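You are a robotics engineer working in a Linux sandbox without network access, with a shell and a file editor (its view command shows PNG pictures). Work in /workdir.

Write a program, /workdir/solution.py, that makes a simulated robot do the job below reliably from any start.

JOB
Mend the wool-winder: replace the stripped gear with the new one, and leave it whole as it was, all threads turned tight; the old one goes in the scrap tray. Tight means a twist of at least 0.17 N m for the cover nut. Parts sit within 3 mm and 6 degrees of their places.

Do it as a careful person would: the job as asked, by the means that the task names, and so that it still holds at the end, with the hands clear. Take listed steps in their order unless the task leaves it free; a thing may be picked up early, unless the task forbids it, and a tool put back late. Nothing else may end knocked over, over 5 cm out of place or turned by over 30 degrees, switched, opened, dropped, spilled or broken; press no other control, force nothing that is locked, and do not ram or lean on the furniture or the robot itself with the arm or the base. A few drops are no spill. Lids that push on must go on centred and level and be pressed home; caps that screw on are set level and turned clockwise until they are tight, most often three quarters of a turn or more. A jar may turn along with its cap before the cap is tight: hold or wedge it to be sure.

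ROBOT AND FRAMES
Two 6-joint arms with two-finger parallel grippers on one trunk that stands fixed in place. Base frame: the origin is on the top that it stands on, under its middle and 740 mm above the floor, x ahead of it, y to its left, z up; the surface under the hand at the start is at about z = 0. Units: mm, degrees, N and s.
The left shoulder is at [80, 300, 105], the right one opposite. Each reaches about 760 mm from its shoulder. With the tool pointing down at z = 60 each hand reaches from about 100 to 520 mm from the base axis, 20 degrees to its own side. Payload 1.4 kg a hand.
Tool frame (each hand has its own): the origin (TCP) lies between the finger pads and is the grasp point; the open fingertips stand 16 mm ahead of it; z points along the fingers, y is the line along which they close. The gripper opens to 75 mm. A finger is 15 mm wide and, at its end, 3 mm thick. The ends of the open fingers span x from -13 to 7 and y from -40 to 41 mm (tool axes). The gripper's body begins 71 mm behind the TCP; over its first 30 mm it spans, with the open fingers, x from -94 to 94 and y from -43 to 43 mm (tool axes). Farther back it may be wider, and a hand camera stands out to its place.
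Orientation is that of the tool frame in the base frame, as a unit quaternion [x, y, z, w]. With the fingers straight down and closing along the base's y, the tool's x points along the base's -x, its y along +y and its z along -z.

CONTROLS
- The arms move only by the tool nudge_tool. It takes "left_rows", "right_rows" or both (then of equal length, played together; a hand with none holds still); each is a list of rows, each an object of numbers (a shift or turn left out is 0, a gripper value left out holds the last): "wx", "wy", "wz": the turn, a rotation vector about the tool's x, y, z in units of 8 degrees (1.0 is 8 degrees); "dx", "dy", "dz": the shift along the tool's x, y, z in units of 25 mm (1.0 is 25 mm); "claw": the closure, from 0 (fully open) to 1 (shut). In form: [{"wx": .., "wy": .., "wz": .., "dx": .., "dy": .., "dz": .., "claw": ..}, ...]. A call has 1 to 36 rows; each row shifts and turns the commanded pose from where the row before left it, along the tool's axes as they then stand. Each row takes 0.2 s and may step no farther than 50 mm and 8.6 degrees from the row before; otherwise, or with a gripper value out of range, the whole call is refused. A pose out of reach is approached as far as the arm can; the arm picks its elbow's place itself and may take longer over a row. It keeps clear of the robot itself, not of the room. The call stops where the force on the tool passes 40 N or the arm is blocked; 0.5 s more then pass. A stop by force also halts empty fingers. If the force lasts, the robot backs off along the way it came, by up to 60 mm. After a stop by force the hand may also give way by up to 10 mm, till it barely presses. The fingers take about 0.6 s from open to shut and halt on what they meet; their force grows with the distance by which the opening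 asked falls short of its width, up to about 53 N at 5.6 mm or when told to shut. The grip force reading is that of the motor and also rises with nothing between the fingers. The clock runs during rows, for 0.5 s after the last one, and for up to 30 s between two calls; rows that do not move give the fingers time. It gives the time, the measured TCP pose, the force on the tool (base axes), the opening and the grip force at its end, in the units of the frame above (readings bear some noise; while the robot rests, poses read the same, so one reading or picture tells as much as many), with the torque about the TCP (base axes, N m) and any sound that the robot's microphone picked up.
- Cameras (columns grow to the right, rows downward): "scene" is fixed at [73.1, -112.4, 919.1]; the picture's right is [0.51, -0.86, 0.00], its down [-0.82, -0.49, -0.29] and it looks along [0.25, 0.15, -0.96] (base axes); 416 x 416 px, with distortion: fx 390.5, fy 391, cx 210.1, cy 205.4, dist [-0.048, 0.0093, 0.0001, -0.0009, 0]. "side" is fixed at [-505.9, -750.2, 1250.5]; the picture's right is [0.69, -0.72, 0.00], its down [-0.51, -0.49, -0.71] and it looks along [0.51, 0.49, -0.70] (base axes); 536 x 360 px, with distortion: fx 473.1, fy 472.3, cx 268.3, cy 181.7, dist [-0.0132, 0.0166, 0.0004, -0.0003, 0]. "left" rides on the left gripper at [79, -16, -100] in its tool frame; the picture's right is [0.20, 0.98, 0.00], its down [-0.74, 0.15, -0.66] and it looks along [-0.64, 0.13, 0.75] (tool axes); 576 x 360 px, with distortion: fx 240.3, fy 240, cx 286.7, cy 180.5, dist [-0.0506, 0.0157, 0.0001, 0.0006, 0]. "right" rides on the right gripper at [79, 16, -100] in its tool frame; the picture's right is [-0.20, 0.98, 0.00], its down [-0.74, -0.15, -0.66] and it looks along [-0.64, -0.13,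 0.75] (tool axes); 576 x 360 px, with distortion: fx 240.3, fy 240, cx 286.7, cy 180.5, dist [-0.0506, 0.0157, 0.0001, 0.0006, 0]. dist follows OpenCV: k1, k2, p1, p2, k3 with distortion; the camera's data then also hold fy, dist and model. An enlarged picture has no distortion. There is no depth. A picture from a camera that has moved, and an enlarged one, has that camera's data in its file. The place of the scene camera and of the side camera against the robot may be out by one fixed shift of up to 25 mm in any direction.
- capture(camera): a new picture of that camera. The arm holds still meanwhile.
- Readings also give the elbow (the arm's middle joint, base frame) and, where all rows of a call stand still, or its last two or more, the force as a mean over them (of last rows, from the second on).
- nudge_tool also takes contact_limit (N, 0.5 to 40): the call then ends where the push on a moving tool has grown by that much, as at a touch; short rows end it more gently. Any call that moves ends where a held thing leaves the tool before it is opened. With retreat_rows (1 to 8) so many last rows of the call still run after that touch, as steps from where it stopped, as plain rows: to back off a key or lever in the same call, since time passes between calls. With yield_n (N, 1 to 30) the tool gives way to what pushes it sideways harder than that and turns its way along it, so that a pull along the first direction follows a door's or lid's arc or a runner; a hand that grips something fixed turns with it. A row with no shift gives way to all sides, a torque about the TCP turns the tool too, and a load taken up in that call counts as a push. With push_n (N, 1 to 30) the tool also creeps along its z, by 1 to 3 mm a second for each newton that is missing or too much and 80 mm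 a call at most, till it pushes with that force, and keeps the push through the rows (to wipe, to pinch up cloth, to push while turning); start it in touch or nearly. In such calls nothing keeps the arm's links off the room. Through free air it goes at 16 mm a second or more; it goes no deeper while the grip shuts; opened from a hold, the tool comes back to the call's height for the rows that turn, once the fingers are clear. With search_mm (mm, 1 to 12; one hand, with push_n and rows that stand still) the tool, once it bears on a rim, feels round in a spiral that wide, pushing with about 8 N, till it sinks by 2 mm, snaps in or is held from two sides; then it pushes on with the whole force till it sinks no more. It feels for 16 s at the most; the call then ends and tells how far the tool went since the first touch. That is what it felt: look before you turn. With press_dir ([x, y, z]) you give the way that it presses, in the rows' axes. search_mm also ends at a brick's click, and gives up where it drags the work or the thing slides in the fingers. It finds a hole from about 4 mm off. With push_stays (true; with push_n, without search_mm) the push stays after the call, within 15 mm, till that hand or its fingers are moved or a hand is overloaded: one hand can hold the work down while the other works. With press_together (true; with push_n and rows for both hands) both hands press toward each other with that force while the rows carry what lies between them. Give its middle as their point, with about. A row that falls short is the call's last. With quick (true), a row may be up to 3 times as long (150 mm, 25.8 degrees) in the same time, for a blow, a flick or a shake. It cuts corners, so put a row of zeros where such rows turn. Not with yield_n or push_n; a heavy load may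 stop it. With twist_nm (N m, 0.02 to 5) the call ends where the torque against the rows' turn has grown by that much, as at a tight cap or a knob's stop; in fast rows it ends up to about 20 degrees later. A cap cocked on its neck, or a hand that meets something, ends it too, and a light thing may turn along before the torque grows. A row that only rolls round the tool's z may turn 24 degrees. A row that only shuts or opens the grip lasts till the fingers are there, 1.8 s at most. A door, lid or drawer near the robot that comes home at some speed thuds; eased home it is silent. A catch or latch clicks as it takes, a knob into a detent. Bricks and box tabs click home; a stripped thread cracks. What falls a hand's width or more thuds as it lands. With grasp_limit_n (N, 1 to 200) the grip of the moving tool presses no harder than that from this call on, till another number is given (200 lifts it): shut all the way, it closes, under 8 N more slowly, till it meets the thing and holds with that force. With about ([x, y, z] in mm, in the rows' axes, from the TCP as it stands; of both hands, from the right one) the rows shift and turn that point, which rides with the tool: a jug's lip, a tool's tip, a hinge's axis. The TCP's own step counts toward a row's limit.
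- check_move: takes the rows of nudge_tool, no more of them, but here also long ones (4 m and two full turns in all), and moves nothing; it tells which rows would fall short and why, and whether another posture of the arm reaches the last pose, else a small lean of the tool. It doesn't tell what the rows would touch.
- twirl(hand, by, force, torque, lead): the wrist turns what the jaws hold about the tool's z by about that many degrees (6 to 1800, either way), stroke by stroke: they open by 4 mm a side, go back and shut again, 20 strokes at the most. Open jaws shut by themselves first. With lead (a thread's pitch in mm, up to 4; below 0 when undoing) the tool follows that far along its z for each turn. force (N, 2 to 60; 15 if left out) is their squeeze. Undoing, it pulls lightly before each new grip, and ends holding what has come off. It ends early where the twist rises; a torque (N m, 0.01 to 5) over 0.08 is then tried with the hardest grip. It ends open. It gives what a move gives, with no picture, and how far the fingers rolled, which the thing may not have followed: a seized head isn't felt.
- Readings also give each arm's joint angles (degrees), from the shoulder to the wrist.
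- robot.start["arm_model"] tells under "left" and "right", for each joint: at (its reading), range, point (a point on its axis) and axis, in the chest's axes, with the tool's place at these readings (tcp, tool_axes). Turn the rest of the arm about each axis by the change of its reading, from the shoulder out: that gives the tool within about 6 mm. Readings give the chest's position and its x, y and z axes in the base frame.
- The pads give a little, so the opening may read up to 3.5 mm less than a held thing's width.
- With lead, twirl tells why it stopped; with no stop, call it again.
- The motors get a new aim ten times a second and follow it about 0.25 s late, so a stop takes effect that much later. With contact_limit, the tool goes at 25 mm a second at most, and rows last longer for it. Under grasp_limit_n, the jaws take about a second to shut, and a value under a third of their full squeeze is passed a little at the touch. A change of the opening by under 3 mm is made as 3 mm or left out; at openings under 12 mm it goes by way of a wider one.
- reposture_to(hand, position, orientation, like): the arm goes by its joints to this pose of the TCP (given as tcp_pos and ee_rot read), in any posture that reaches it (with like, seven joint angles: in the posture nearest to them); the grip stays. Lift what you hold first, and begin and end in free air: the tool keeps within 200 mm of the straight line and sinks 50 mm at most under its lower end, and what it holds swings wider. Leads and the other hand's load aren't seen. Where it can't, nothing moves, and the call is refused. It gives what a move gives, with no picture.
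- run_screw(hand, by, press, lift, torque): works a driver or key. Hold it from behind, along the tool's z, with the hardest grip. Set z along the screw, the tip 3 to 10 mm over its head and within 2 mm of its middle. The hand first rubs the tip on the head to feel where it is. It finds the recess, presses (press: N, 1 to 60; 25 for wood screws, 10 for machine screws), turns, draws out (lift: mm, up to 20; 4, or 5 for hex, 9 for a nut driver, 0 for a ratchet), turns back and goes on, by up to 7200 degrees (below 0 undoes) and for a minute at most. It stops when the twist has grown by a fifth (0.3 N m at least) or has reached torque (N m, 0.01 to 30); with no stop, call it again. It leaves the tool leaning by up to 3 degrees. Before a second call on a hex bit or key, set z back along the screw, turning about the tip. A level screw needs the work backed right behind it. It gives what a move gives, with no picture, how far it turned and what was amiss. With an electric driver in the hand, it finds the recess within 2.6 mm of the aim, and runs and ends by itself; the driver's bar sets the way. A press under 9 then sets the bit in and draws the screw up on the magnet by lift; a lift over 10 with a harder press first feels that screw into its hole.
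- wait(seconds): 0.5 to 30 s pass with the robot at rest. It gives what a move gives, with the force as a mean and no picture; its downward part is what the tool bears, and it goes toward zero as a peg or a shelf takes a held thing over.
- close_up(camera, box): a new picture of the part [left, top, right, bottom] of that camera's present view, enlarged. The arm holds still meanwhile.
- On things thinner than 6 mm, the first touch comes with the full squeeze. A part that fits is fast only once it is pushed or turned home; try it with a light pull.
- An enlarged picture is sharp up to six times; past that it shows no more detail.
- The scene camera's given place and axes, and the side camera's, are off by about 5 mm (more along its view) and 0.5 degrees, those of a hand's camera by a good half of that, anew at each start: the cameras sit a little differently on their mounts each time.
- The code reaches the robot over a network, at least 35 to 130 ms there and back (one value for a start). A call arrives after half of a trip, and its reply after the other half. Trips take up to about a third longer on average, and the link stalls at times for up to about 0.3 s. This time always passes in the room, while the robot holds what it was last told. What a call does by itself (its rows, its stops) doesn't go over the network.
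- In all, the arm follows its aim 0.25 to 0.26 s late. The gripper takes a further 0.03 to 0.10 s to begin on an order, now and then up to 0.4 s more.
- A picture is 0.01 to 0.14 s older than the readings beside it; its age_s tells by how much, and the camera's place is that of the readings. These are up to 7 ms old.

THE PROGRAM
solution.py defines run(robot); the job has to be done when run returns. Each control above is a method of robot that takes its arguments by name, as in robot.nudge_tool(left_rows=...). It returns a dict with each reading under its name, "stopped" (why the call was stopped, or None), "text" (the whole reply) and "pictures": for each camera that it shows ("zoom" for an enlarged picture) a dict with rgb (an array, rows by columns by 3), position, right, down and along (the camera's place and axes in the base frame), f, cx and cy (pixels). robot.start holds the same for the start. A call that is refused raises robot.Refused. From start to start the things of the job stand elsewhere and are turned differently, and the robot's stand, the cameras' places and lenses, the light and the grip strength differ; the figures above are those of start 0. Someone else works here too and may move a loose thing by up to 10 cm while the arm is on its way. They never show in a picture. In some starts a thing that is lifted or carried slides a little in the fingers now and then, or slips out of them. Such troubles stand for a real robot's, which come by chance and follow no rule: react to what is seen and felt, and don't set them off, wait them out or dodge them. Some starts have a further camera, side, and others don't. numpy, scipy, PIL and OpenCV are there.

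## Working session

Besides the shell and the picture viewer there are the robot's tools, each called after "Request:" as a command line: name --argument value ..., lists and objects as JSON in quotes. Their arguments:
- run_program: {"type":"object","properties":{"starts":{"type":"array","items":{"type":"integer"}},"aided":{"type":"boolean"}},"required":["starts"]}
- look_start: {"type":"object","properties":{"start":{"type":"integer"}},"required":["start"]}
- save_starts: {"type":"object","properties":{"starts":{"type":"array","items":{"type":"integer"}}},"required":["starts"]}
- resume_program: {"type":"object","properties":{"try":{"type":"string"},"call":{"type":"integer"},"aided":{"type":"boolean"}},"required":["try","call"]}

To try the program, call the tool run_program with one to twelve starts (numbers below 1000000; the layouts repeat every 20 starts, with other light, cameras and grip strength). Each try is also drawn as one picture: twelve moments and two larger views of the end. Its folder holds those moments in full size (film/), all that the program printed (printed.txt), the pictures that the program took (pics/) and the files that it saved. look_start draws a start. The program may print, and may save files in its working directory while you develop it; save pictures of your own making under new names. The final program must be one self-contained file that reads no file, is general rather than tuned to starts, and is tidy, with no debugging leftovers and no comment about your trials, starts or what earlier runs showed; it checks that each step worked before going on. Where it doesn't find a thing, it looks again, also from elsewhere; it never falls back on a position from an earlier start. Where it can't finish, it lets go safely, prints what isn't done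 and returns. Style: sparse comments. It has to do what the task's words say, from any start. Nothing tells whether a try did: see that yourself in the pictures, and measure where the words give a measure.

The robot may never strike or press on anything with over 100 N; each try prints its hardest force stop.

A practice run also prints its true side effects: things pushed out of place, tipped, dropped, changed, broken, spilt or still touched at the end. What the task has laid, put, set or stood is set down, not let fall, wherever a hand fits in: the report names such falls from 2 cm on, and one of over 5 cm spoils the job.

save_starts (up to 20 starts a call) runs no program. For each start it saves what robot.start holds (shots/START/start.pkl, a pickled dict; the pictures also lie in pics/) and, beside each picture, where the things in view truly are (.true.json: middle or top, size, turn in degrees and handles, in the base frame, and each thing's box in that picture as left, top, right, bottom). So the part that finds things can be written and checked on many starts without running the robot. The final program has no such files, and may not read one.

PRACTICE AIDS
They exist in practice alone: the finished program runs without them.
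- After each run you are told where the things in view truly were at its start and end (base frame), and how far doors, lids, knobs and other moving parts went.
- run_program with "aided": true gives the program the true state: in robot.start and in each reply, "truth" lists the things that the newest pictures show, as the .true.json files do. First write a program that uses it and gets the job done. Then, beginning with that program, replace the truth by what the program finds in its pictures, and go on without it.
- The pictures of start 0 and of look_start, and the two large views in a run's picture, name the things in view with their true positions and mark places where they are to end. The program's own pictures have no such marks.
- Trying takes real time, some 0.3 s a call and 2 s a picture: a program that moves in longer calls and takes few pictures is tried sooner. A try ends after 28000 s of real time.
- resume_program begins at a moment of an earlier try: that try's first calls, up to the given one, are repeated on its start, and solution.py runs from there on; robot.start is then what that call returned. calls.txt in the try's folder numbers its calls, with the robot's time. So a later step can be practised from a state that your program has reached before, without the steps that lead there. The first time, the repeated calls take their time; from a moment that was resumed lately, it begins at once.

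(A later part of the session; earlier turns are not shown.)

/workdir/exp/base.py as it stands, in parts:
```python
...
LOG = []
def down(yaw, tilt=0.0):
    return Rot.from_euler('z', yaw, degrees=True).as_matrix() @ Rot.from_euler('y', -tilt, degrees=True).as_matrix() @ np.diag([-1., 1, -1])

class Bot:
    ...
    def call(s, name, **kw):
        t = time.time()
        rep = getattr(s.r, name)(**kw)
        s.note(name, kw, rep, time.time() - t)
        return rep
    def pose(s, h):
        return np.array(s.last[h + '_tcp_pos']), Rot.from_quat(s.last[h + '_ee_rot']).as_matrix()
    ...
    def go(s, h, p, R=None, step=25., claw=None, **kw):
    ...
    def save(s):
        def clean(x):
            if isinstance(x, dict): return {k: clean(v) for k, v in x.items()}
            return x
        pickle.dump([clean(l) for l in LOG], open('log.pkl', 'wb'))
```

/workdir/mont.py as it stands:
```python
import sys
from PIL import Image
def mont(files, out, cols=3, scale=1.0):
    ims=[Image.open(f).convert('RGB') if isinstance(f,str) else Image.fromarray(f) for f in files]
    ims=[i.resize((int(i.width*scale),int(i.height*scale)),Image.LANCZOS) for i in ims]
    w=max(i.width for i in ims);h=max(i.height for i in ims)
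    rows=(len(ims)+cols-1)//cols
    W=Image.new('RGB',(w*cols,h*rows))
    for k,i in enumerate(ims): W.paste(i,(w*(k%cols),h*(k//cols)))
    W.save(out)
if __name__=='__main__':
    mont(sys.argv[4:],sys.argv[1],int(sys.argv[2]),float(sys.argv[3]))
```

View /workdir/pics/m.png

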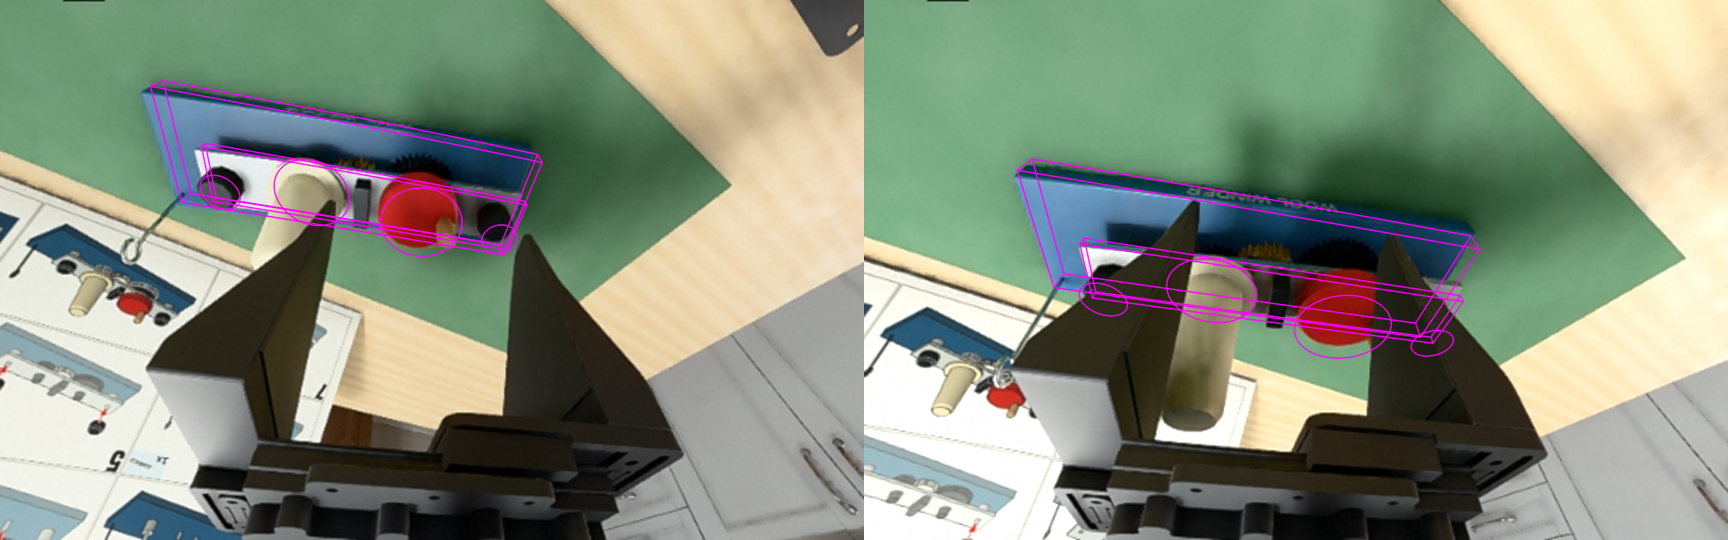

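```bash
cd /workdir; cat >> exp/base.py <<'E'
    def zoom(s, cam, P, size):
        pic = s.r.start['pictures'][cam] if cam in ('scene', 'side') and cam in s.r.start['pictures'] else None
        if pic is None:
            pic = s.call('capture', camera=cam)['pictures'][cam]
        d = np.array(P, float) - pic['position']; z = d @ pic['along']
        u = pic['cx'] + pic['f'] * (d @ pic['right']) / z; v = pic['cy'] + pic['f'] * (d @ pic['down']) / z
        H, W = pic['rgb'].shape[:2]; w = size * pic['f'] / z / 2; hh = w * H / W
        u = np.clip(u, w, W - w); v = np.clip(v, hh, H - hh)
        return s.call('close_up', camera=cam, box=[int(u - w), int(v - hh), int(u + w), int(v + hh)])
    def grip(s, h, width, **kw):
        r = s.call('nudge_tool', **{h + '_rows': [dict(claw=float(1 - width / 75))]}, **kw)
        print('grip', width, '->', r[h + '_grip_width'], r[h + '_grasp_force'], r[h + '_force'], r[h + '_tcp_pos'], r['stopped'])
        return r
    def tell(s, *names):
        r = s.call('capture', camera='scene')
        for t in r['truth']:
            if any(n in t['name'] for n in names): print('   truth', t['name'], t.get('centre'), t['yaw'], t.get('tilt'), t.get('foot_top_z'))
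E
cat > exp/e2.py <<'E'
def run(robot):
    b = Bot(robot); h = 'left'
    W = lambda x, y, z: np.array([337 + 0.391 * x + 0.9205 * y, 159 - 0.9205 * x + 0.391 * y, z])
    R = down(23)
    b.go(h, [340, 280, 160], R)
    b.go(h, W(23, 0, 150), R)
    b.call('capture', camera=h)
    b.go(h, W(23, 0, 95), R, step=10)
    b.go(h, W(23, 0, 95), R, step=10)
    b.call('capture', camera=h)
    b.grip(h, 0)
    b.call('capture', camera=h)
    b.tell('cone', 'base')
    p, _ = b.pose(h)
    for k in range(1, 8):
        r = b.call('nudge_tool', left_rows=[dict(dz=-0.06)] * 2); print(r['left_tcp_pos'], r['left_force'], r['left_grip_width'], r['stopped'])
        b.tell('cone', 'base')
    b.go(h, p + [0, 0, 45], R, step=10)
    b.call('capture', camera=h)
    b.zoom(h, W(23, 0, 56), 70)
    b.tell('cone', 'base', 'spindle')
    b.go(h, [240, 60, p[2] + 45], R)
    b.go(h, [240, 60, p[2] - 36], R)
    r = b.go(h, [240, 60, p[2] - 46], R, step=2, contact_limit=4); print(r['text'][:200])
    b.tell('cone')
    b.grip(h, 60)
    b.go(h, [240, 60, 130], R)
    b.tell('cone')
    # wheel
    R = down(-67)
    b.grip(h, 75)
    b.go(h, W(-52, 0, 130), R)
    b.call('capture', camera=h)
    b.zoom(h, W(-52, 0, 56), 100)
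    b.zoom(h, W(23, 0, 50), 70)
    b.go(h, W(-52, 0, 64), R, step=10, contact_limit=8)
    b.call('capture', camera=h)
    b.grip(h, 0)
    b.call('capture', camera=h)
    p, _ = b.pose(h)
    for k in range(1, 6):
        r = b.call('nudge_tool', left_rows=[dict(dz=-0.06)] * 2); print(r['left_tcp_pos'], r['left_force'], r['left_grip_width'], r['stopped'])
        b.tell('wheel', 'base')
    b.go(h, p + [0, 0, 45], R, step=10)
    b.call('capture', camera=h)
    b.zoom(h, W(-52, 0, 56), 70)
    b.tell('wheel', 'base', 'drive')
    b.save()
E
cat exp/base.py exp/e2.py > solution.py
```

```text
(no output)
```

Request:
run_program --starts '[0]' --aided true

```text
start 0: the program ran to its end; ended at 40 s after 61 calls; force stops 0; side effects: ww wheel is still touched; picture: runs/004_start0/film.png
truly, at the start (base frame, mm): winder base middle [337.0, 159.0, 52.0], turned -67.0 degrees; gear cover middle [331.0, 173.0, 48.0], turned -67.0 degrees; drive gear middle [317.0, 207.0, 38.0], turned -67.0 degrees; new gear middle [222.0, -159.0, 15.0], turned -103.0 degrees; cover nut middle [296.0, 257.0, 53.0], turned -67.0 degrees; cover nut middle [367.0, 89.0, 53.0], turned -67.0 degrees; hand wheel middle [317.0, 207.0, 65.0], turned -67.0 degrees; winding cone middle [346.0, 138.0, 84.0], turned -56.0 degrees; stripped gear middle [334.0, 166.0, 29.0], turned -60.0 degrees; scrap top [373.0, -235.0, 10.0], turned -91.0 degrees; scrap tray middle [373.0, -235.0, 17.0], turned -91.0 degrees; project board middle [317.0, 61.0, 3.0], turned -91.0 degrees; winder leaflet middle [579.0, 29.0, 133.0], turned -91.0 degrees
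truly, at the end (base frame, mm): winder base middle [338.0, 160.0, 52.0], turned -67.0 degrees; gear cover middle [332.0, 173.0, 48.0], turned -67.0 degrees; drive gear middle [318.0, 207.0, 38.0], turned -67.0 degrees; new gear middle [222.0, -159.0, 15.0], turned -103.0 degrees; spindle gear middle [347.0, 138.0, 38.0], turned -56.0 degrees; cover nut middle [297.0, 257.0, 53.0], turned -67.0 degrees; cover nut middle [367.0, 89.0, 53.0], turned -67.0 degrees; hand wheel middle [318.0, 209.0, 114.0], turned -67.0 degrees; winding cone middle [243.0, 63.0, 44.0], turned -56.0 degrees; stripped gear middle [336.0, 166.0, 29.0], turned -60.0 degrees; scrap top [373.0, -235.0, 10.0], turned -91.0 degrees; scrap tray middle [373.0, -235.0, 17.0], turned -91.0 degrees; project board middle [317.0, 61.0, 3.0], turned -91.0 degrees; winder leaflet middle [579.0, 29.0, 133.0], turned -91.0 degrees
.0 0 [20.0, 56.0]
   truth winding cone [345.0, 140.0, 129.0] -57.0 1 [90.0, 168.0]
go left [240.   60.  139.4] err [0.4 0.3 2.8] [0.07 0.25 0.07] F [1.8, -2.5, 0.4] None dt 3.6
go left [240.   60.   58.4] err [ 1.1 -0.4 -0.8] [-0.25  0.07  0.32] F [0.4, -0.7, -0.3] None dt 2.6
go left [240.   60.   48.4] err [ 0.6 -0.4  8.5] [-0.25  0.07  0.18] F [-0.3, 0.3, -0.3] stopped in row 2 (left hand): the force on the tool changed by as much as was asked; the commanded pose now lies on the row's line, as far along as the tool got dt 1.8
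time_s: 20.3
left_tcp_pos: [240.6, 59.6, 56.9]
left_ee_rot: [-0.201, 0.98, -0.002, -0.001]
left_force: [-0.3, 0.3, -0.3]
left_wrist_torque: [0.01, 0.0, -0.01]
left_grip_width: 30.0
left_grasp_force: 5
   truth winding cone [242.0, 64.0, 45.0] -56.0 2 [6.0, 84.0]
grip 60 -> 60.0 0.0 [-1.1, 1.3, -0.4] [241.1, 58.6, 56.9] None
go left [240  60 130] err [-1.4  0.1 -2. ] [ 0.07 -0.34 -0.04] F [0.7, -0.6, 0.7] None dt 1.7
   truth winding cone [243.0, 63.0, 44.0] -56.0 0 [6.0, 82.0]
grip 75 -> 74.9 0.0 [1.2, -0.2, -0.5] [238.5, 60.5, 128.5] None
go left [316.7 206.9 130. ] err [ 0.  -0.7  1.1] [0.44 0.26 0.  ] F [0.7, -0.1, 0.9] None dt 4.1
go left [316.7 206.9  64. ] err [-0.6 -0.5  0.1] [-0.22 -0.13 -0.16] F [2.3, -0.6, -0.4] None dt 3.2
grip 0 -> 52.8 52.5 [0.9, -0.8, 0.6] [314.6, 206.4, 64.3] None
[314.8, 206.8, 65.7] [-0.9, -0.3, -3.5] 52.8 None
   truth winder base [337.0, 160.0, 52.0] -67.0 0 [6.0, 97.0]
   truth hand wheel [317.0, 208.0, 66.0] -67.0 0 [47.0, 85.0]
[314.4, 206.4, 66.7] [-3.5, 2.3, -13.4] 52.8 None
   truth winder base [337.0, 159.0, 52.0] -67.0 0 [6.0, 97.0]
   truth hand wheel [318.0, 208.0, 66.0] -67.0 1 [47.0, 86.0]
[314.4, 205.7, 68.6] [0.0, 0.4, -12.4] 52.8 None
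   truth winder base [338.0, 159.0, 53.0] -67.0 1 [6.0, 100.0]
   truth hand wheel [318.0, 207.0, 68.0] -67.0 1 [49.0, 87.0]
[315.7, 205.5, 71.8] [-2.6, 1.2, -14.3] 52.8 None
   truth winder base [338.0, 158.0, 55.0] -67.0 2 [6.0, 105.0]
   truth hand wheel [319.0, 207.0, 71.0] -67.0 1 [52.0, 91.0]
[315.8, 205.0, 74.3] [0.6, 1.1, -13.0] 52.8 None
   truth winder base [339.0, 158.0, 57.0] -67.0 2 [6.0, 108.0]
   truth hand wheel [319.0, 206.0, 73.0] -67.0 1 [54.0, 93.0]
go left [314.6 206.4 109.3] err [0.4 1.2 4.2] [ 0.13 -0.22 -0.16] F [0.8, -0.9, -1.6] None dt 3.2
   truth winder base [338.0, 160.0, 52.0] -67.0 0 [6.0, 97.0]
   truth drive gear [318.0, 207.0, 38.0] -67.0 0 [20.0, 56.0]
   truth hand wheel [318.0, 209.0, 114.0] -67.0 1 [94.0, 133.0]
```

```bash
cd /workdir; d=$(ls -d runs/* | tail -1); cat $d/printed.txt; ls $d/pics | grep -v json | grep -v scene | tr '\n' ' '; tail -1 $d/calls.txt
```

```text
go left [340 280 160] err [ 1.7 -1.3  1.3] [ 0.14 -0.09 -0.04] F [-1.9, 0.2, -1.6] None dt 1.9
go left [346.  137.8 150. ] err [-0.8 -0.4 -1.4] [-0.2  -0.16 -0.27] F [-1.4, 0.2, -0.4] None dt 1.8
go left [346.  137.8  95. ] err [-0.9  1.4  1.5] [-0.16  0.2   0.32] F [0.1, -0.1, 1.2] None dt 2.0
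go left [346.  137.8  95. ] err [-0.1 -0.2 -0.8] [ 0.31  0.18 -0.16] F [-1.0, 0.8, 0.8] None dt 1.0
grip 0 -> 30.4 52.7 [-0.2, -1.0, 2.2] [346.3, 137.4, 94.4] None
   truth winder base [337.0, 159.0, 52.0] -67.0 0 [6.0, 97.0]
   truth winding cone [345.0, 140.0, 84.0] -56.0 2 [45.0, 123.0]
[346.1, 137.0, 95.5] [-2.2, 0.3, -5.7] 30.4 None
   truth winder base [337.0, 159.0, 52.0] -67.0 0 [6.0, 97.0]
   truth winding cone [345.0, 140.0, 85.0] -56.0 2 [46.0, 124.0]
[346.8, 138.0, 96.3] [1.3, -1.3, -6.8] 30.0 None
   truth winder base [337.0, 159.0, 52.0] -67.0 0 [6.0, 97.0]
   truth winding cone [346.0, 140.0, 85.0] -56.0 2 [46.0, 124.0]
[346.3, 137.5, 101.3] [0.5, -0.9, -1.1] 30.0 None
   truth winder base [337.0, 159.0, 52.0] -67.0 0 [6.0, 97.0]
   truth winding cone [346.0, 140.0, 90.0] -56.0 1 [52.0, 129.0]
[346.2, 138.4, 105.3] [-0.5, 1.1, -1.7] 30.0 None
   truth winder base [337.0, 159.0, 52.0] -67.0 0 [6.0, 97.0]
   truth winding cone [345.0, 141.0, 95.0] -57.0 1 [56.0, 133.0]
[346.5, 137.8, 108.0] [-0.3, -0.2, -0.1] 30.0 None
   truth winder base [337.0, 159.0, 52.0] -67.0 0 [6.0, 97.0]
   truth winding cone [345.0, 140.0, 97.0] -57.0 1 [59.0, 136.0]
[346.1, 138.2, 111.3] [-0.6, 0.4, -0.9] 30.0 None
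   truth winder base [337.0, 159.0, 52.0] -67.0 0 [6.0, 97.0]
   truth winding cone [345.0, 141.0, 101.0] -57.0 1 [62.0, 139.0]
[346.0, 137.7, 114.6] [-0.7, -0.5, -1.0] 30.0 None
   truth winder base [337.0, 159.0, 52.0] -67.0 0 [6.0, 97.0]
   truth winding cone [345.0, 140.0, 104.0] -57.0 1 [65.0, 143.0]
go left [346.3 137.4 139.4] err [-0.2  0.  -0.1] [ 0.14 -0.09 -0.16] F [-0.1, 0.7, -0.6] None dt 2.1
   truth winder base [337.0, 159.0, 52.0] -67.0 0 [6.0, 97.0]
   truth spindle gear [346.0, 139.0, 38.0] -56.0 0 [20.0, 56.0]
   truth winding cone [345.0, 140.0, 129.0] -57.0 1 [90.0, 168.0]
go left [240.   60.  139.4] err [0.4 0.3 2.8] [0.07 0.25 0.07] F [1.8, -2.5, 0.4] None dt 3.6
go left [240.   60.   58.4] err [ 1.1 -0.4 -0.8] [-0.25  0.07  0.32] F [0.4, -0.7, -0.3] None dt 2.6
go left [240.   60.   48.4] err [ 0.6 -0.4  8.5] [-0.25  0.07  0.18] F [-0.3, 0.3, -0.3] stopped in row 2 (left hand): the force on the tool changed by as much as was asked; the commanded pose now lies on the row's line, as far along as the tool got dt 1.8
time_s: 20.3
left_tcp_pos: [240.6, 59.6, 56.9]
left_ee_rot: [-0.201, 0.98, -0.002, -0.001]
left_force: [-0.3, 0.3, -0.3]
left_wrist_torque: [0.01, 0.0, -0.01]
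left_grip_width: 30.0
left_grasp_force: 5
   truth winding cone [242.0, 64.0, 45.0] -56.0 2 [6.0, 84.0]
grip 60 -> 60.0 0.0 [-1.1, 1.3, -0.4] [241.1, 58.6, 56.9] None
go left [240  60 130] err [-1.4  0.1 -2. ] [ 0.07 -0.34 -0.04] F [0.7, -0.6, 0.7] None dt 1.7
   truth winding cone [243.0, 63.0, 44.0] -56.0 0 [6.0, 82.0]
grip 75 -> 74.9 0.0 [1.2, -0.2, -0.5] [238.5, 60.5, 128.5] None
go left [316.7 206.9 130. ] err [ 0.  -0.7  1.1] [0.44 0.26 0.  ] F [0.7, -0.1, 0.9] None dt 4.1
go left [316.7 206.9  64. ] err [-0.6 -0.5  0.1] [-0.22 -0.13 -0.16] F [2.3, -0.6, -0.4] None dt 3.2
grip 0 -> 52.8 52.5 [0.9, -0.8, 0.6] [314.6, 206.4, 64.3] None
[314.8, 206.8, 65.7] [-0.9, -0.3, -3.5] 52.8 None
   truth winder base [337.0, 160.0, 52.0] -67.0 0 [6.0, 97.0]
   truth hand wheel [317.0, 208.0, 66.0] -67.0 0 [47.0, 85.0]
[314.4, 206.4, 66.7] [-3.5, 2.3, -13.4] 52.8 None
   truth winder base [337.0, 159.0, 52.0] -67.0 0 [6.0, 97.0]
   truth hand wheel [318.0, 208.0, 66.0] -67.0 1 [47.0, 86.0]
[314.4, 205.7, 68.6] [0.0, 0.4, -12.4] 52.8 None
   truth winder base [338.0, 159.0, 53.0] -67.0 1 [6.0, 100.0]
   truth hand wheel [318.0, 207.0, 68.0] -67.0 1 [49.0, 87.0]
[315.7, 205.5, 71.8] [-2.6, 1.2, -14.3] 52.8 None
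   truth winder base [338.0, 158.0, 55.0] -67.0 2 [6.0, 105.0]
   truth hand wheel [319.0, 207.0, 71.0] -67.0 1 [52.0, 91.0]
[315.8, 205.0, 74.3] [0.6, 1.1, -13.0] 52.8 None
   truth winder base [339.0, 158.0, 57.0] -67.0 2 [6.0, 108.0]
   truth hand wheel [319.0, 206.0, 73.0] -67.0 1 [54.0, 93.0]
go left [314.6 206.4 109.3] err [0.4 1.2 4.2] [ 0.13 -0.22 -0.16] F [0.8, -0.9, -1.6] None dt 3.2
   truth winder base [338.0, 160.0, 52.0] -67.0 0 [6.0, 97.0]
   truth drive gear [318.0, 207.0, 38.0] -67.0 0 [20.0, 56.0]
   truth hand wheel [318.0, 209.0, 114.0] -67.0 1 [94.0, 133.0]
000_left.png 000_right.png 000_side.png 003_left.png 007_left.png 009_left.png 026_left.png 027_left.png 028_zoom.png 039_left.png 040_left.png 041_zoom.png 042_left.png 043_zoom.png 046_left.png 048_left.png 060_left.png 061_left.png 062_zoom.png 61 39.5 s capture
```

```bash
cd /workdir/runs/004_start0/pics; python3 /workdir/mont.py /workdir/pics/m.png 3 1.0 009_left.png 026_left.png 028_zoom.png 039_left.png 041_zoom.png 043_zoom.png 048_left.png 060_left.png 062_zoom.png
```

```text
(no output)
```

View /workdir/pics/m.png

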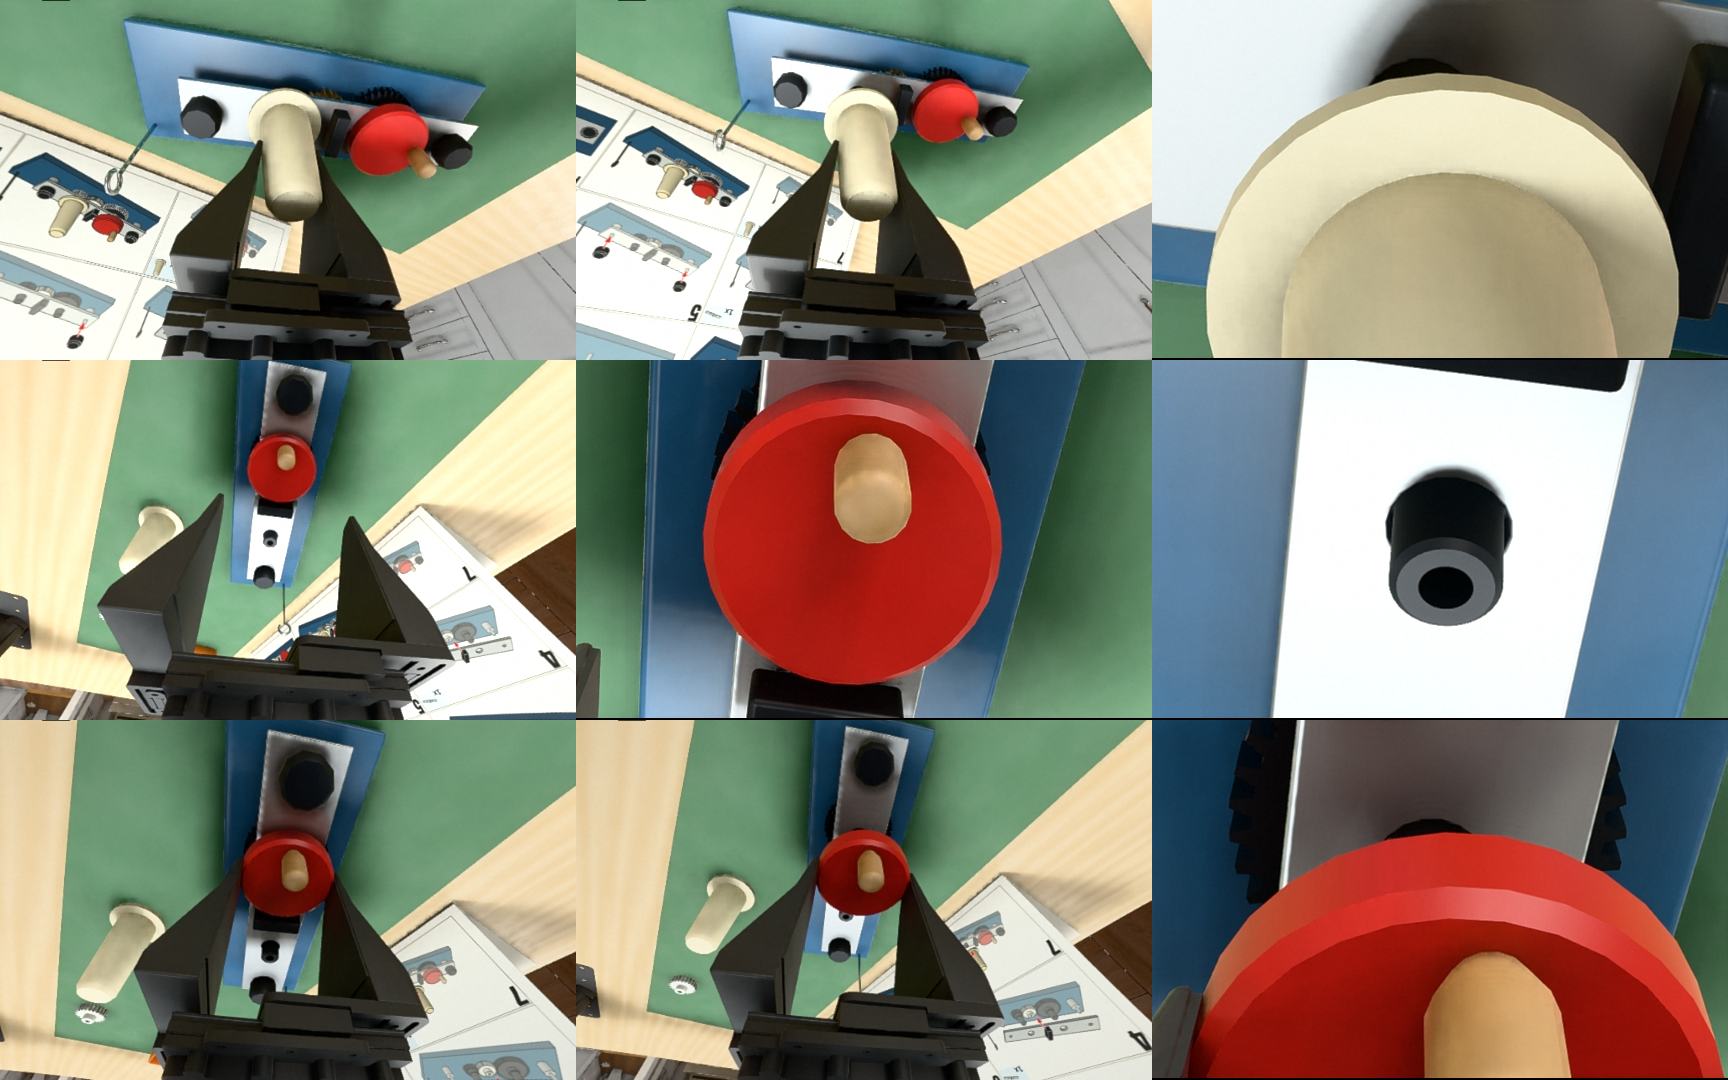

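```bash
cd /workdir; cat > exp/e3.py <<'E'
def run(robot):
    b = Bot(robot); h = 'left'
    b.call('wait', seconds=0.5)
    W = lambda x, y, z: np.array([337 + 0.391 * x + 0.9205 * y, 159 - 0.9205 * x + 0.391 * y, z])
    R = down(-67)
    b.go(h, [215, 240, 110], R)
    b.go(h, [215, 240, 30], R)
    b.go(h, [215, 240, 15], R, step=2, contact_limit=4)
    b.tell('wheel')
    b.grip(h, 75)
    b.go(h, [215, 240, 110], R)
    b.tell('wheel')
    for x, park, yaw in ((-106, [215, 320], 0), (76, [290, 20], -20)):
        R = down(yaw)
        b.grip(h, 45)
        b.go(h, W(x, -1.5, 110), R)
        b.call('capture', camera=h)
        b.go(h, W(x, -1.5, 80), R)
        b.zoom(h, W(x, 0, 53), 70)
        b.go(h, W(x, -1.5, 63), R, step=5, contact_limit=8)
        b.call('capture', camera=h)
        for k in range(5):
            r = b.call('twirl', hand=h, by=-360, force=40, lead=-1.5)
            print([l for l in r['text'].split('\n') if not l.startswith(('right', 'chest'))], r['stopped'], LOG[-1]['dt'])
            b.tell('nut', 'base')
            if r[h + '_grasp_force'] > 5: break
        b.call('capture', camera=h)
        b.grip(h, 0)
        p, R = b.pose(h)
        b.go(h, p + [0, 0, 40], R, step=5)
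        b.call('capture', camera=h)
        b.tell('nut', 'base')
        b.go(h, park + [110], R)
        b.go(h, park + [32], R)
        b.go(h, park + [15], R, step=2, contact_limit=4)
        b.grip(h, 45)
        b.go(h, park + [110], R)
    b.save()
E
cat exp/base.py exp/e3.py > solution.py
```

```text
(no output)
```

Request:
resume_program --try "runs/004_start0" --call 61 --aided true

```text
start 0: the program ran to its end; ended at 267 s after 52 calls; force stops 0; side effects: none; picture: runs/005_start0/film.png
truly, at the start (base frame, mm): winder base middle [337.0, 159.0, 52.0], turned -67.0 degrees; gear cover middle [331.0, 173.0, 48.0], turned -67.0 degrees; drive gear middle [317.0, 207.0, 38.0], turned -67.0 degrees; new gear middle [222.0, -159.0, 15.0], turned -103.0 degrees; cover nut middle [296.0, 257.0, 53.0], turned -67.0 degrees; cover nut middle [367.0, 89.0, 53.0], turned -67.0 degrees; hand wheel middle [317.0, 207.0, 65.0], turned -67.0 degrees; winding cone middle [346.0, 138.0, 84.0], turned -56.0 degrees; stripped gear middle [334.0, 166.0, 29.0], turned -60.0 degrees; scrap top [373.0, -235.0, 10.0], turned -91.0 degrees; scrap tray middle [373.0, -235.0, 17.0], turned -91.0 degrees; project board middle [317.0, 61.0, 3.0], turned -91.0 degrees; winder leaflet middle [579.0, 29.0, 133.0], turned -91.0 degrees
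truly, at the end (base frame, mm): winder base middle [367.0, 144.0, 52.0], turned -94.0 degrees; gear cover middle [367.0, 159.0, 49.0], turned -94.0 degrees; drive gear middle [370.0, 196.0, 38.0], turned -94.0 degrees; new gear middle [222.0, -159.0, 15.0], turned -103.0 degrees; spindle gear middle [365.0, 121.0, 38.0], turned -83.0 degrees; cover nut middle [375.0, 250.0, 56.0], turned -180.0 degrees; cover nut middle [362.0, 68.0, 53.0], turned -65.0 degrees; hand wheel middle [207.0, 238.0, 25.0], turned -76.0 degrees; winding cone middle [243.0, 63.0, 44.0], turned -56.0 degrees; stripped gear middle [367.0, 151.0, 29.0], turned -87.0 degrees; scrap top [373.0, -235.0, 10.0], turned -91.0 degrees; project board middle [317.0, 61.0, 3.0], turned -91.0 degrees; scrap tray middle [373.0, -235.0, 17.0], turned -91.0 degrees; winder leaflet middle [579.0, 29.0, 133.0], turned -91.0 degrees
.6, -0.6, -0.1] None dt 1.6
go left [215 320  32] err [-0.7  0.7  0.8] [-0.16 -0.04  0.1 ] F [1.2, 0.5, 0.2] None dt 1.3
go left [215 320  15] err [-0.6  0.3  6.3] [ 0.06  0.1  -0.06] F [0.1, -0.5, 0.6] stopped in row 8 (left hand): the force on the tool changed by as much as was asked; the commanded pose now lies on the row's line, as far along as the tool got dt 2.1
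grip 45 -> 44.5 0.1 [0.5, -0.9, 2.6] [214.0, 319.3, 21.5] None
go left [215 320 110] err [ 0.4 -0.1  0.4] [-0.04  0.16  0.  ] F [-0.9, 1.0, -1.4] None dt 1.6
grip 45 -> 44.5 0.0 [0.1, 0.1, -1.1] [215.5, 319.9, 110.3] None
go left [365.3  88.5 110. ] err [0.3 0.1 0.3] [ 0.17 -0.38 -0.28] F [-1.8, 1.5, -1.1] None dt 3.0
go left [365.3  88.5  80. ] err [-0.7 -0.4 -0.6] [ 0.45 -0.08  0.19] F [1.2, -0.7, 0.6] None dt 1.3
go left [365.3  88.5  63. ] err [-0.5  0.8  1.7] [-0.09  0.13 -0.04] F [0.5, -0.3, 0.9] None dt 1.6
['time_s: 256.4', 'left_tcp_pos: [357.6, 97.0, 61.4]', 'left_ee_rot: [0.68, 0.733, -0.01, -0.027]', 'left_force: [1.6, -1.3, 1.7]', 'left_mean force: [1.03, -0.64, 2.21]', 'left_wrist_torque: [-0.01, -0.01, -0.02]', 'left_grip_width: 0.0', 'left_grasp_force: 24.2', 'left_joint angles: [39.0, 30.1, 0.0, 81.2, 71.9, 89.1, -46.8]', 'left_elbow: [178.1, 203.8, 332.9]', 'fingers rolled: -56.0', 'strokes: 2', 'stopped: the grip shut on nothing'] the grip shut on nothing 150.60876727104187
   truth winder base [367.0, 144.0, 52.0] -94.0 0 [6.0, 97.0]
   truth cover nut [375.0, 250.0, 56.0] -180.0 0 [47.0, 65.0]
   truth cover nut [361.0, 68.0, 53.0] -65.0 0 [44.0, 62.0]
grip 0 -> 0.0 24.1 [1.2, -0.9, 1.3] [357.6, 97.0, 61.4] None
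go left [357.6  97.  101.4] err [ 2.4 -2.1 -1.2] [-0.39 -0.42 -0.07] F [-0.8, -0.5, -0.4] None dt 4.7
   truth winder base [367.0, 144.0, 52.0] -94.0 0 [6.0, 97.0]
   truth cover nut [375.0, 250.0, 56.0] -180.0 0 [47.0, 65.0]
   truth cover nut [361.0, 68.0, 53.0] -65.0 0 [44.0, 62.0]
go left [290  20 110] err [0.6 0.7 0.8] [-0.16 -0.33 -0.32] F [-1.1, 0.5, -0.3] None dt 3.0
go left [290  20  32] err [-0.1 -0.9 -0.2] [-0.01  0.32  0.  ] F [0.1, -0.2, 0.3] None dt 2.0
go left [290  20  15] err [-1.5  0.8  8.3] [0.07 0.41 0.16] F [-0.6, 0.6, 0.2] stopped in row 7 (left hand): the force on the tool changed by as much as was asked; the commanded pose now lies on the row's line, as far along as the tool got dt 2.8
grip 45 -> 44.8 0.1 [-2.1, 1.0, 2.0] [283.6, 20.9, 24.4] None
go left [290  20 110] err [ 1.9 -1.2 -2.6] [-0.45 -0.99  0.  ] F [-0.6, 1.4, -0.5] None dt 3.9
```

```bash
cd /workdir; d=$(ls -d runs/* | tail -1); cat $d/printed.txt; ls $d/pics | grep -v json | grep -v scene | tr '\n' ' '; tail -1 $d/calls.txt
```

```text
go left [215 240 110] err [ 0.  -1.3 -0.8] [-0.09 -0.35 -0.16] F [0.7, 0.5, 0.0] None dt 3.1
go left [215 240  30] err [-0.1  1.2  1.9] [ 0.1  -0.06  0.26] F [0.4, 0.8, -0.8] None dt 2.7
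go left [215 240  15] err [-0.5  1.1 10.3] [0.22 0.13 0.16] F [0.8, -0.2, 0.7] stopped in row 5 (left hand): the force on the tool changed by as much as was asked; the commanded pose now lies on the row's line, as far along as the tool got dt 3.6
   truth hand wheel [219.0, 244.0, 26.0] -67.0 1 [6.0, 45.0]
grip 75 -> 74.5 0.0 [-1.1, -0.9, 2.8] [211.3, 241.4, 25.5] None
go left [215 240 110] err [ 1.4 -0.7 -1.7] [ 0.16 -0.79 -0.16] F [0.5, 0.4, -0.2] None dt 3.7
   truth hand wheel [219.0, 244.0, 25.0] -67.0 0 [6.0, 44.0]
grip 45 -> 44.8 0.1 [-0.5, 0.9, -0.4] [217.3, 239.3, 109.5] None
go left [294.2 256.  110. ] err [-0.5  1.2  0.2] [ 0.46 -0.34 -0.11] F [-1.5, 0.6, -0.9] None dt 3.6
go left [294.2 256.   80. ] err [ 0.2 -0.5  2.3] [-0.23 -0.11  0.  ] F [0.3, -0.8, 0.7] None dt 1.0
go left [294.2 256.   63. ] err [ 0.1 -0.2 -1.7] [0.23 0.34 0.  ] F [-0.8, -0.7, 0.7] None dt 1.5
['time_s: 108.5', 'left_tcp_pos: [300.2, 255.7, 65.9]', 'left_ee_rot: [0.002, 1.0, -0.002, -0.001]', 'left_force: [-0.6, 0.7, -0.1]', 'left_mean force: [-0.27, 0.17, -0.22]', 'left_wrist_torque: [-0.01, 0.0, 0.04]', 'left_grip_width: 37.6', 'left_grasp_force: 0.0', 'left_joint angles: [8.8, 5.1, 0.0, 112.9, 62.1, 89.8, 8.6]', 'left_elbow: [103.1, 293.1, 367.9]', 'fingers rolled: -360.0', 'strokes: 5'] None 192.54575181007385
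   truth winder base [340.0, 160.0, 52.0] -68.0 0 [6.0, 97.0]
   truth cover nut [300.0, 259.0, 54.0] -76.0 0 [45.0, 63.0]
   truth cover nut [368.0, 90.0, 53.0] -68.0 0 [44.0, 62.0]
['time_s: 143.5', 'left_tcp_pos: [299.2, 256.1, 71.3]', 'left_ee_rot: [0.006, 1.0, -0.006, 0.005]', 'left_force: [0.3, 0.6, -0.8]', 'left_mean force: [0.11, 0.15, 0.08]', 'left_wrist_torque: [-0.05, -0.04, 0.01]', 'left_grip_width: 36.5', 'left_grasp_force: 0.1', 'left_joint angles: [8.5, 3.9, 0.0, 112.7, 62.7, 89.4, 7.8]', 'left_elbow: [98.0, 294.0, 367.9]', 'fingers rolled: -360.0', 'strokes: 4'] None 120.4128189086914
   truth winder base [340.0, 160.0, 52.0] -68.0 0 [6.0, 97.0]
   truth cover nut [300.0, 259.0, 55.0] -78.0 0 [46.0, 64.0]
   truth cover nut [368.0, 90.0, 53.0] -68.0 0 [44.0, 62.0]
['time_s: 186.0', 'left_tcp_pos: [296.2, 257.3, 79.2]', 'left_ee_rot: [0.531, 0.848, -0.005, -0.007]', 'left_force: [-0.5, -0.6, 2.9]', 'left_mean force: [-1.27, 0.07, 2.94]', 'left_wrist_torque: [-0.01, 0.01, 0.0]', 'left_grip_width: 0.0', 'left_grasp_force: 40.7', 'left_joint angles: [17.6, 1.0, 0.0, 114.1, 65.8, 89.6, -46.5]', 'left_elbow: [83.8, 292.2, 369.0]', 'fingers rolled: -291.0', 'strokes: 4', 'stopped: the grip shut on nothing'] the grip shut on nothing 96.46083688735962
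   truth winder base [340.0, 160.0, 52.0] -68.0 0 [6.0, 97.0]
   truth cover nut [300.0, 259.0, 56.0] -154.0 0 [47.0, 65.0]
   truth cover nut [368.0, 90.0, 53.0] -68.0 0 [44.0, 62.0]
grip 0 -> 0.0 40.4 [-0.9, -0.1, 3.3] [296.2, 257.3, 79.2] None
go left [296.2 257.3 119.2] err [ 1.8 -0.3 -0.9] [-0.15 -0.45  0.  ] F [-0.4, -0.4, -0.2] None dt 3.0
   truth winder base [340.0, 160.0, 52.0] -68.0 0 [6.0, 97.0]
   truth cover nut [300.0, 259.0, 56.0] -154.0 0 [47.0, 65.0]
   truth cover nut [368.0, 90.0, 53.0] -68.0 0 [44.0, 62.0]
go left [215 320 110] err [ 0.  -0.6 -0.2] [-0.16 -0.04  0.2 ] F [0.6, -0.6, -0.1] None dt 1.6
go left [215 320  32] err [-0.7  0.7  0.8] [-0.16 -0.04  0.1 ] F [1.2, 0.5, 0.2] None dt 1.3
go left [215 320  15] err [-0.6  0.3  6.3] [ 0.06  0.1  -0.06] F [0.1, -0.5, 0.6] stopped in row 8 (left hand): the force on the tool changed by as much as was asked; the commanded pose now lies on the row's line, as far along as the tool got dt 2.1
grip 45 -> 44.5 0.1 [0.5, -0.9, 2.6] [214.0, 319.3, 21.5] None
go left [215 320 110] err [ 0.4 -0.1  0.4] [-0.04  0.16  0.  ] F [-0.9, 1.0, -1.4] None dt 1.6
grip 45 -> 44.5 0.0 [0.1, 0.1, -1.1] [215.5, 319.9, 110.3] None
go left [365.3  88.5 110. ] err [0.3 0.1 0.3] [ 0.17 -0.38 -0.28] F [-1.8, 1.5, -1.1] None dt 3.0
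go left [365.3  88.5  80. ] err [-0.7 -0.4 -0.6] [ 0.45 -0.08  0.19] F [1.2, -0.7, 0.6] None dt 1.3
go left [365.3  88.5  63. ] err [-0.5  0.8  1.7] [-0.09  0.13 -0.04] F [0.5, -0.3, 0.9] None dt 1.6
['time_s: 256.4', 'left_tcp_pos: [357.6, 97.0, 61.4]', 'left_ee_rot: [0.68, 0.733, -0.01, -0.027]', 'left_force: [1.6, -1.3, 1.7]', 'left_mean force: [1.03, -0.64, 2.21]', 'left_wrist_torque: [-0.01, -0.01, -0.02]', 'left_grip_width: 0.0', 'left_grasp_force: 24.2', 'left_joint angles: [39.0, 30.1, 0.0, 81.2, 71.9, 89.1, -46.8]', 'left_elbow: [178.1, 203.8, 332.9]', 'fingers rolled: -56.0', 'strokes: 2', 'stopped: the grip shut on nothing'] the grip shut on nothing 150.60876727104187
   truth winder base [367.0, 144.0, 52.0] -94.0 0 [6.0, 97.0]
   truth cover nut [375.0, 250.0, 56.0] -180.0 0 [47.0, 65.0]
   truth cover nut [361.0, 68.0, 53.0] -65.0 0 [44.0, 62.0]
grip 0 -> 0.0 24.1 [1.2, -0.9, 1.3] [357.6, 97.0, 61.4] None
go left [357.6  97.  101.4] err [ 2.4 -2.1 -1.2] [-0.39 -0.42 -0.07] F [-0.8, -0.5, -0.4] None dt 4.7
   truth winder base [367.0, 144.0, 52.0] -94.0 0 [6.0, 97.0]
   truth cover nut [375.0, 250.0, 56.0] -180.0 0 [47.0, 65.0]
   truth cover nut [361.0, 68.0, 53.0] -65.0 0 [44.0, 62.0]
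go left [290  20 110] err [0.6 0.7 0.8] [-0.16 -0.33 -0.32] F [-1.1, 0.5, -0.3] None dt 3.0
go left [290  20  32] err [-0.1 -0.9 -0.2] [-0.01  0.32  0.  ] F [0.1, -0.2, 0.3] None dt 2.0
go left [290  20  15] err [-1.5  0.8  8.3] [0.07 0.41 0.16] F [-0.6, 0.6, 0.2] stopped in row 7 (left hand): the force on the tool changed by as much as was asked; the commanded pose now lies on the row's line, as far along as the tool got dt 2.8
grip 45 -> 44.8 0.1 [-2.1, 1.0, 2.0] [283.6, 20.9, 24.4] None
go left [290  20 110] err [ 1.9 -1.2 -2.6] [-0.45 -0.99  0.  ] F [-0.6, 1.4, -0.5] None dt 3.9
081_left.png 083_left.png 085_zoom.png 087_left.png 097_left.png 100_left.png 110_left.png 112_left.png 113_zoom.png 115_left.png 119_left.png 122_left.png 113 267.1 s nudge_tool
```

```bash
cd /workdir
cd runs/005_start0; sed -n '62,200p' calls.txt | grep -n twirl; cd pics; python3 /workdir/mont.py /workdir/pics/m.png 3 1.0 083_left.png 085_zoom.png 087_left.png 110_left.png 115_left.png 119_left.png; ls ../film
```

```text
17:78 108.5 s twirl
19:80 143.5 s twirl
21:82 186.0 s twirl
41:102 256.4 s twirl
00_0s.png
01_10s.png
02_21s.png
03_38s.png
04_45s.png
05_48s.png
06_108s.png
07_144s.png
08_186s.png
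09_201s.png
10_257s.png
11_267s.png
```

View /workdir/pics/m.png

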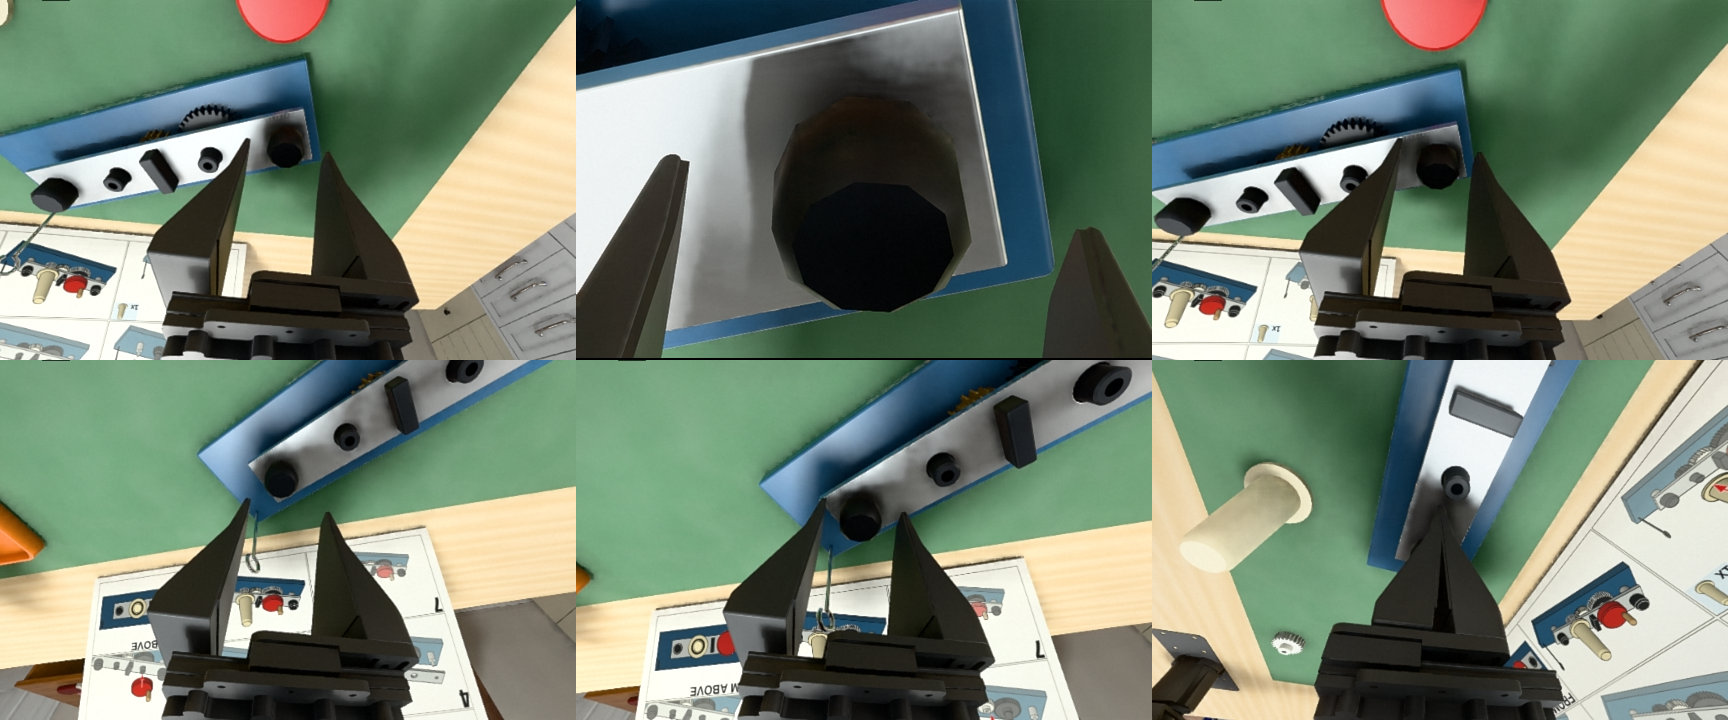

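```bash
cd /workdir; cat > exp/e4.py <<'E'
def run(robot):
    b = Bot(robot); h = 'right'
    b.go(h, [300, -200, 170], down(0))
    b.go(h, [330, -130, 260], down(0, 90))
    b.go(h, [330, -130, 260], down(0, 90))
    b.zoom('scene', [270, -130, 260], 220)
    R = down(0, 90) @ Rot.from_euler('z', 90, degrees=True).as_matrix()
    b.go(h, [330, -130, 260], R)
    b.go(h, [330, -130, 260], R)
    b.zoom('scene', [270, -130, 260], 220)
    b.grip(h, 25)
    b.zoom('scene', [310, -130, 260], 120)
    b.go(h, [330, -130, 260], down(0, 90))
    b.go(h, [330, -130, 260], down(0, 90))
    b.zoom('scene', [310, -130, 260], 120)
    b.save()
E
cat exp/base.py exp/e4.py > solution.py
```

```text
(no output)
```

Request:
run_program --starts '[0]'

```text
start 0: the program ran to its end; ended at 17 s after 12 calls; force stops 0; side effects: none; picture: runs/006_start0/film.png
truly, at the start (base frame, mm): winder base middle [337.0, 159.0, 52.0], turned -67.0 degrees; gear cover middle [331.0, 173.0, 48.0], turned -67.0 degrees; drive gear middle [317.0, 207.0, 38.0], turned -67.0 degrees; new gear middle [222.0, -159.0, 15.0], turned -103.0 degrees; cover nut middle [296.0, 257.0, 53.0], turned -67.0 degrees; cover nut middle [367.0, 89.0, 53.0], turned -67.0 degrees; hand wheel middle [317.0, 207.0, 65.0], turned -67.0 degrees; winding cone middle [346.0, 138.0, 84.0], turned -56.0 degrees; stripped gear middle [334.0, 166.0, 29.0], turned -60.0 degrees; scrap top [373.0, -235.0, 10.0], turned -91.0 degrees; scrap tray middle [373.0, -235.0, 17.0], turned -91.0 degrees; project board middle [317.0, 61.0, 3.0], turned -91.0 degrees; winder leaflet middle [579.0, 29.0, 133.0], turned -91.0 degrees
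truly, at the end (base frame, mm): winder base middle [337.0, 159.0, 52.0], turned -67.0 degrees; gear cover middle [331.0, 173.0, 48.0], turned -67.0 degrees; drive gear middle [317.0, 207.0, 38.0], turned -67.0 degrees; new gear middle [222.0, -159.0, 15.0], turned -103.0 degrees; cover nut middle [296.0, 257.0, 53.0], turned -67.0 degrees; cover nut middle [367.0, 89.0, 53.0], turned -67.0 degrees; hand wheel middle [317.0, 207.0, 65.0], turned -67.0 degrees; winding cone middle [346.0, 138.0, 84.0], turned -56.0 degrees; stripped gear middle [334.0, 166.0, 29.0], turned -60.0 degrees; scrap top [373.0, -235.0, 10.0], turned -91.0 degrees; scrap tray middle [373.0, -235.0, 17.0], turned -91.0 degrees; project board middle [317.0, 61.0, 3.0], turned -91.0 degrees; winder leaflet middle [579.0, 29.0, 133.0], turned -91.0 degrees
go right [ 300 -200  170] err [ 0.7 -1.3  0.3] [ 0.23 -0.23  0.23] F [2.0, 0.0, 0.9] None dt 1.7
go right [ 330 -130  260] err [-0.1  1.8 -1.5] [-0.16  0.65  0.  ] F [0.0, -1.0, -0.8] None dt 3.1
go right [ 330 -130  260] err [ 0.1 -0.2 -0.4] [-0.16 -0.32  0.  ] F [0.2, 1.2, -0.3] None dt 1.0
go right [ 330 -130  260] err [ 0.6 -0.3  0.7] [-0.23  0.11 -0.34] F [0.6, 0.8, 0.8] None dt 3.2
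go right [ 330 -130  260] err [ 0.1  0.1 -0.2] [ 0.11 -0.    0.11] F [-0.6, -0.1, 0.2] None dt 0.8
grip 25 -> 25.5 0.0 [-0.2, -0.2, 0.0] [330.0, -129.7, 259.8] None
go right [ 330 -130  260] err [-0.7  0.8  0.4] [ 0.16 -0.   -0.  ] F [0.3, 0.5, 0.9] None dt 4.4
go right [ 330 -130  260] err [-0.3  0.  -1.4] [ 0.16 -0.   -0.  ] F [-0.2, 0.8, 0.1] None dt 1.2
```

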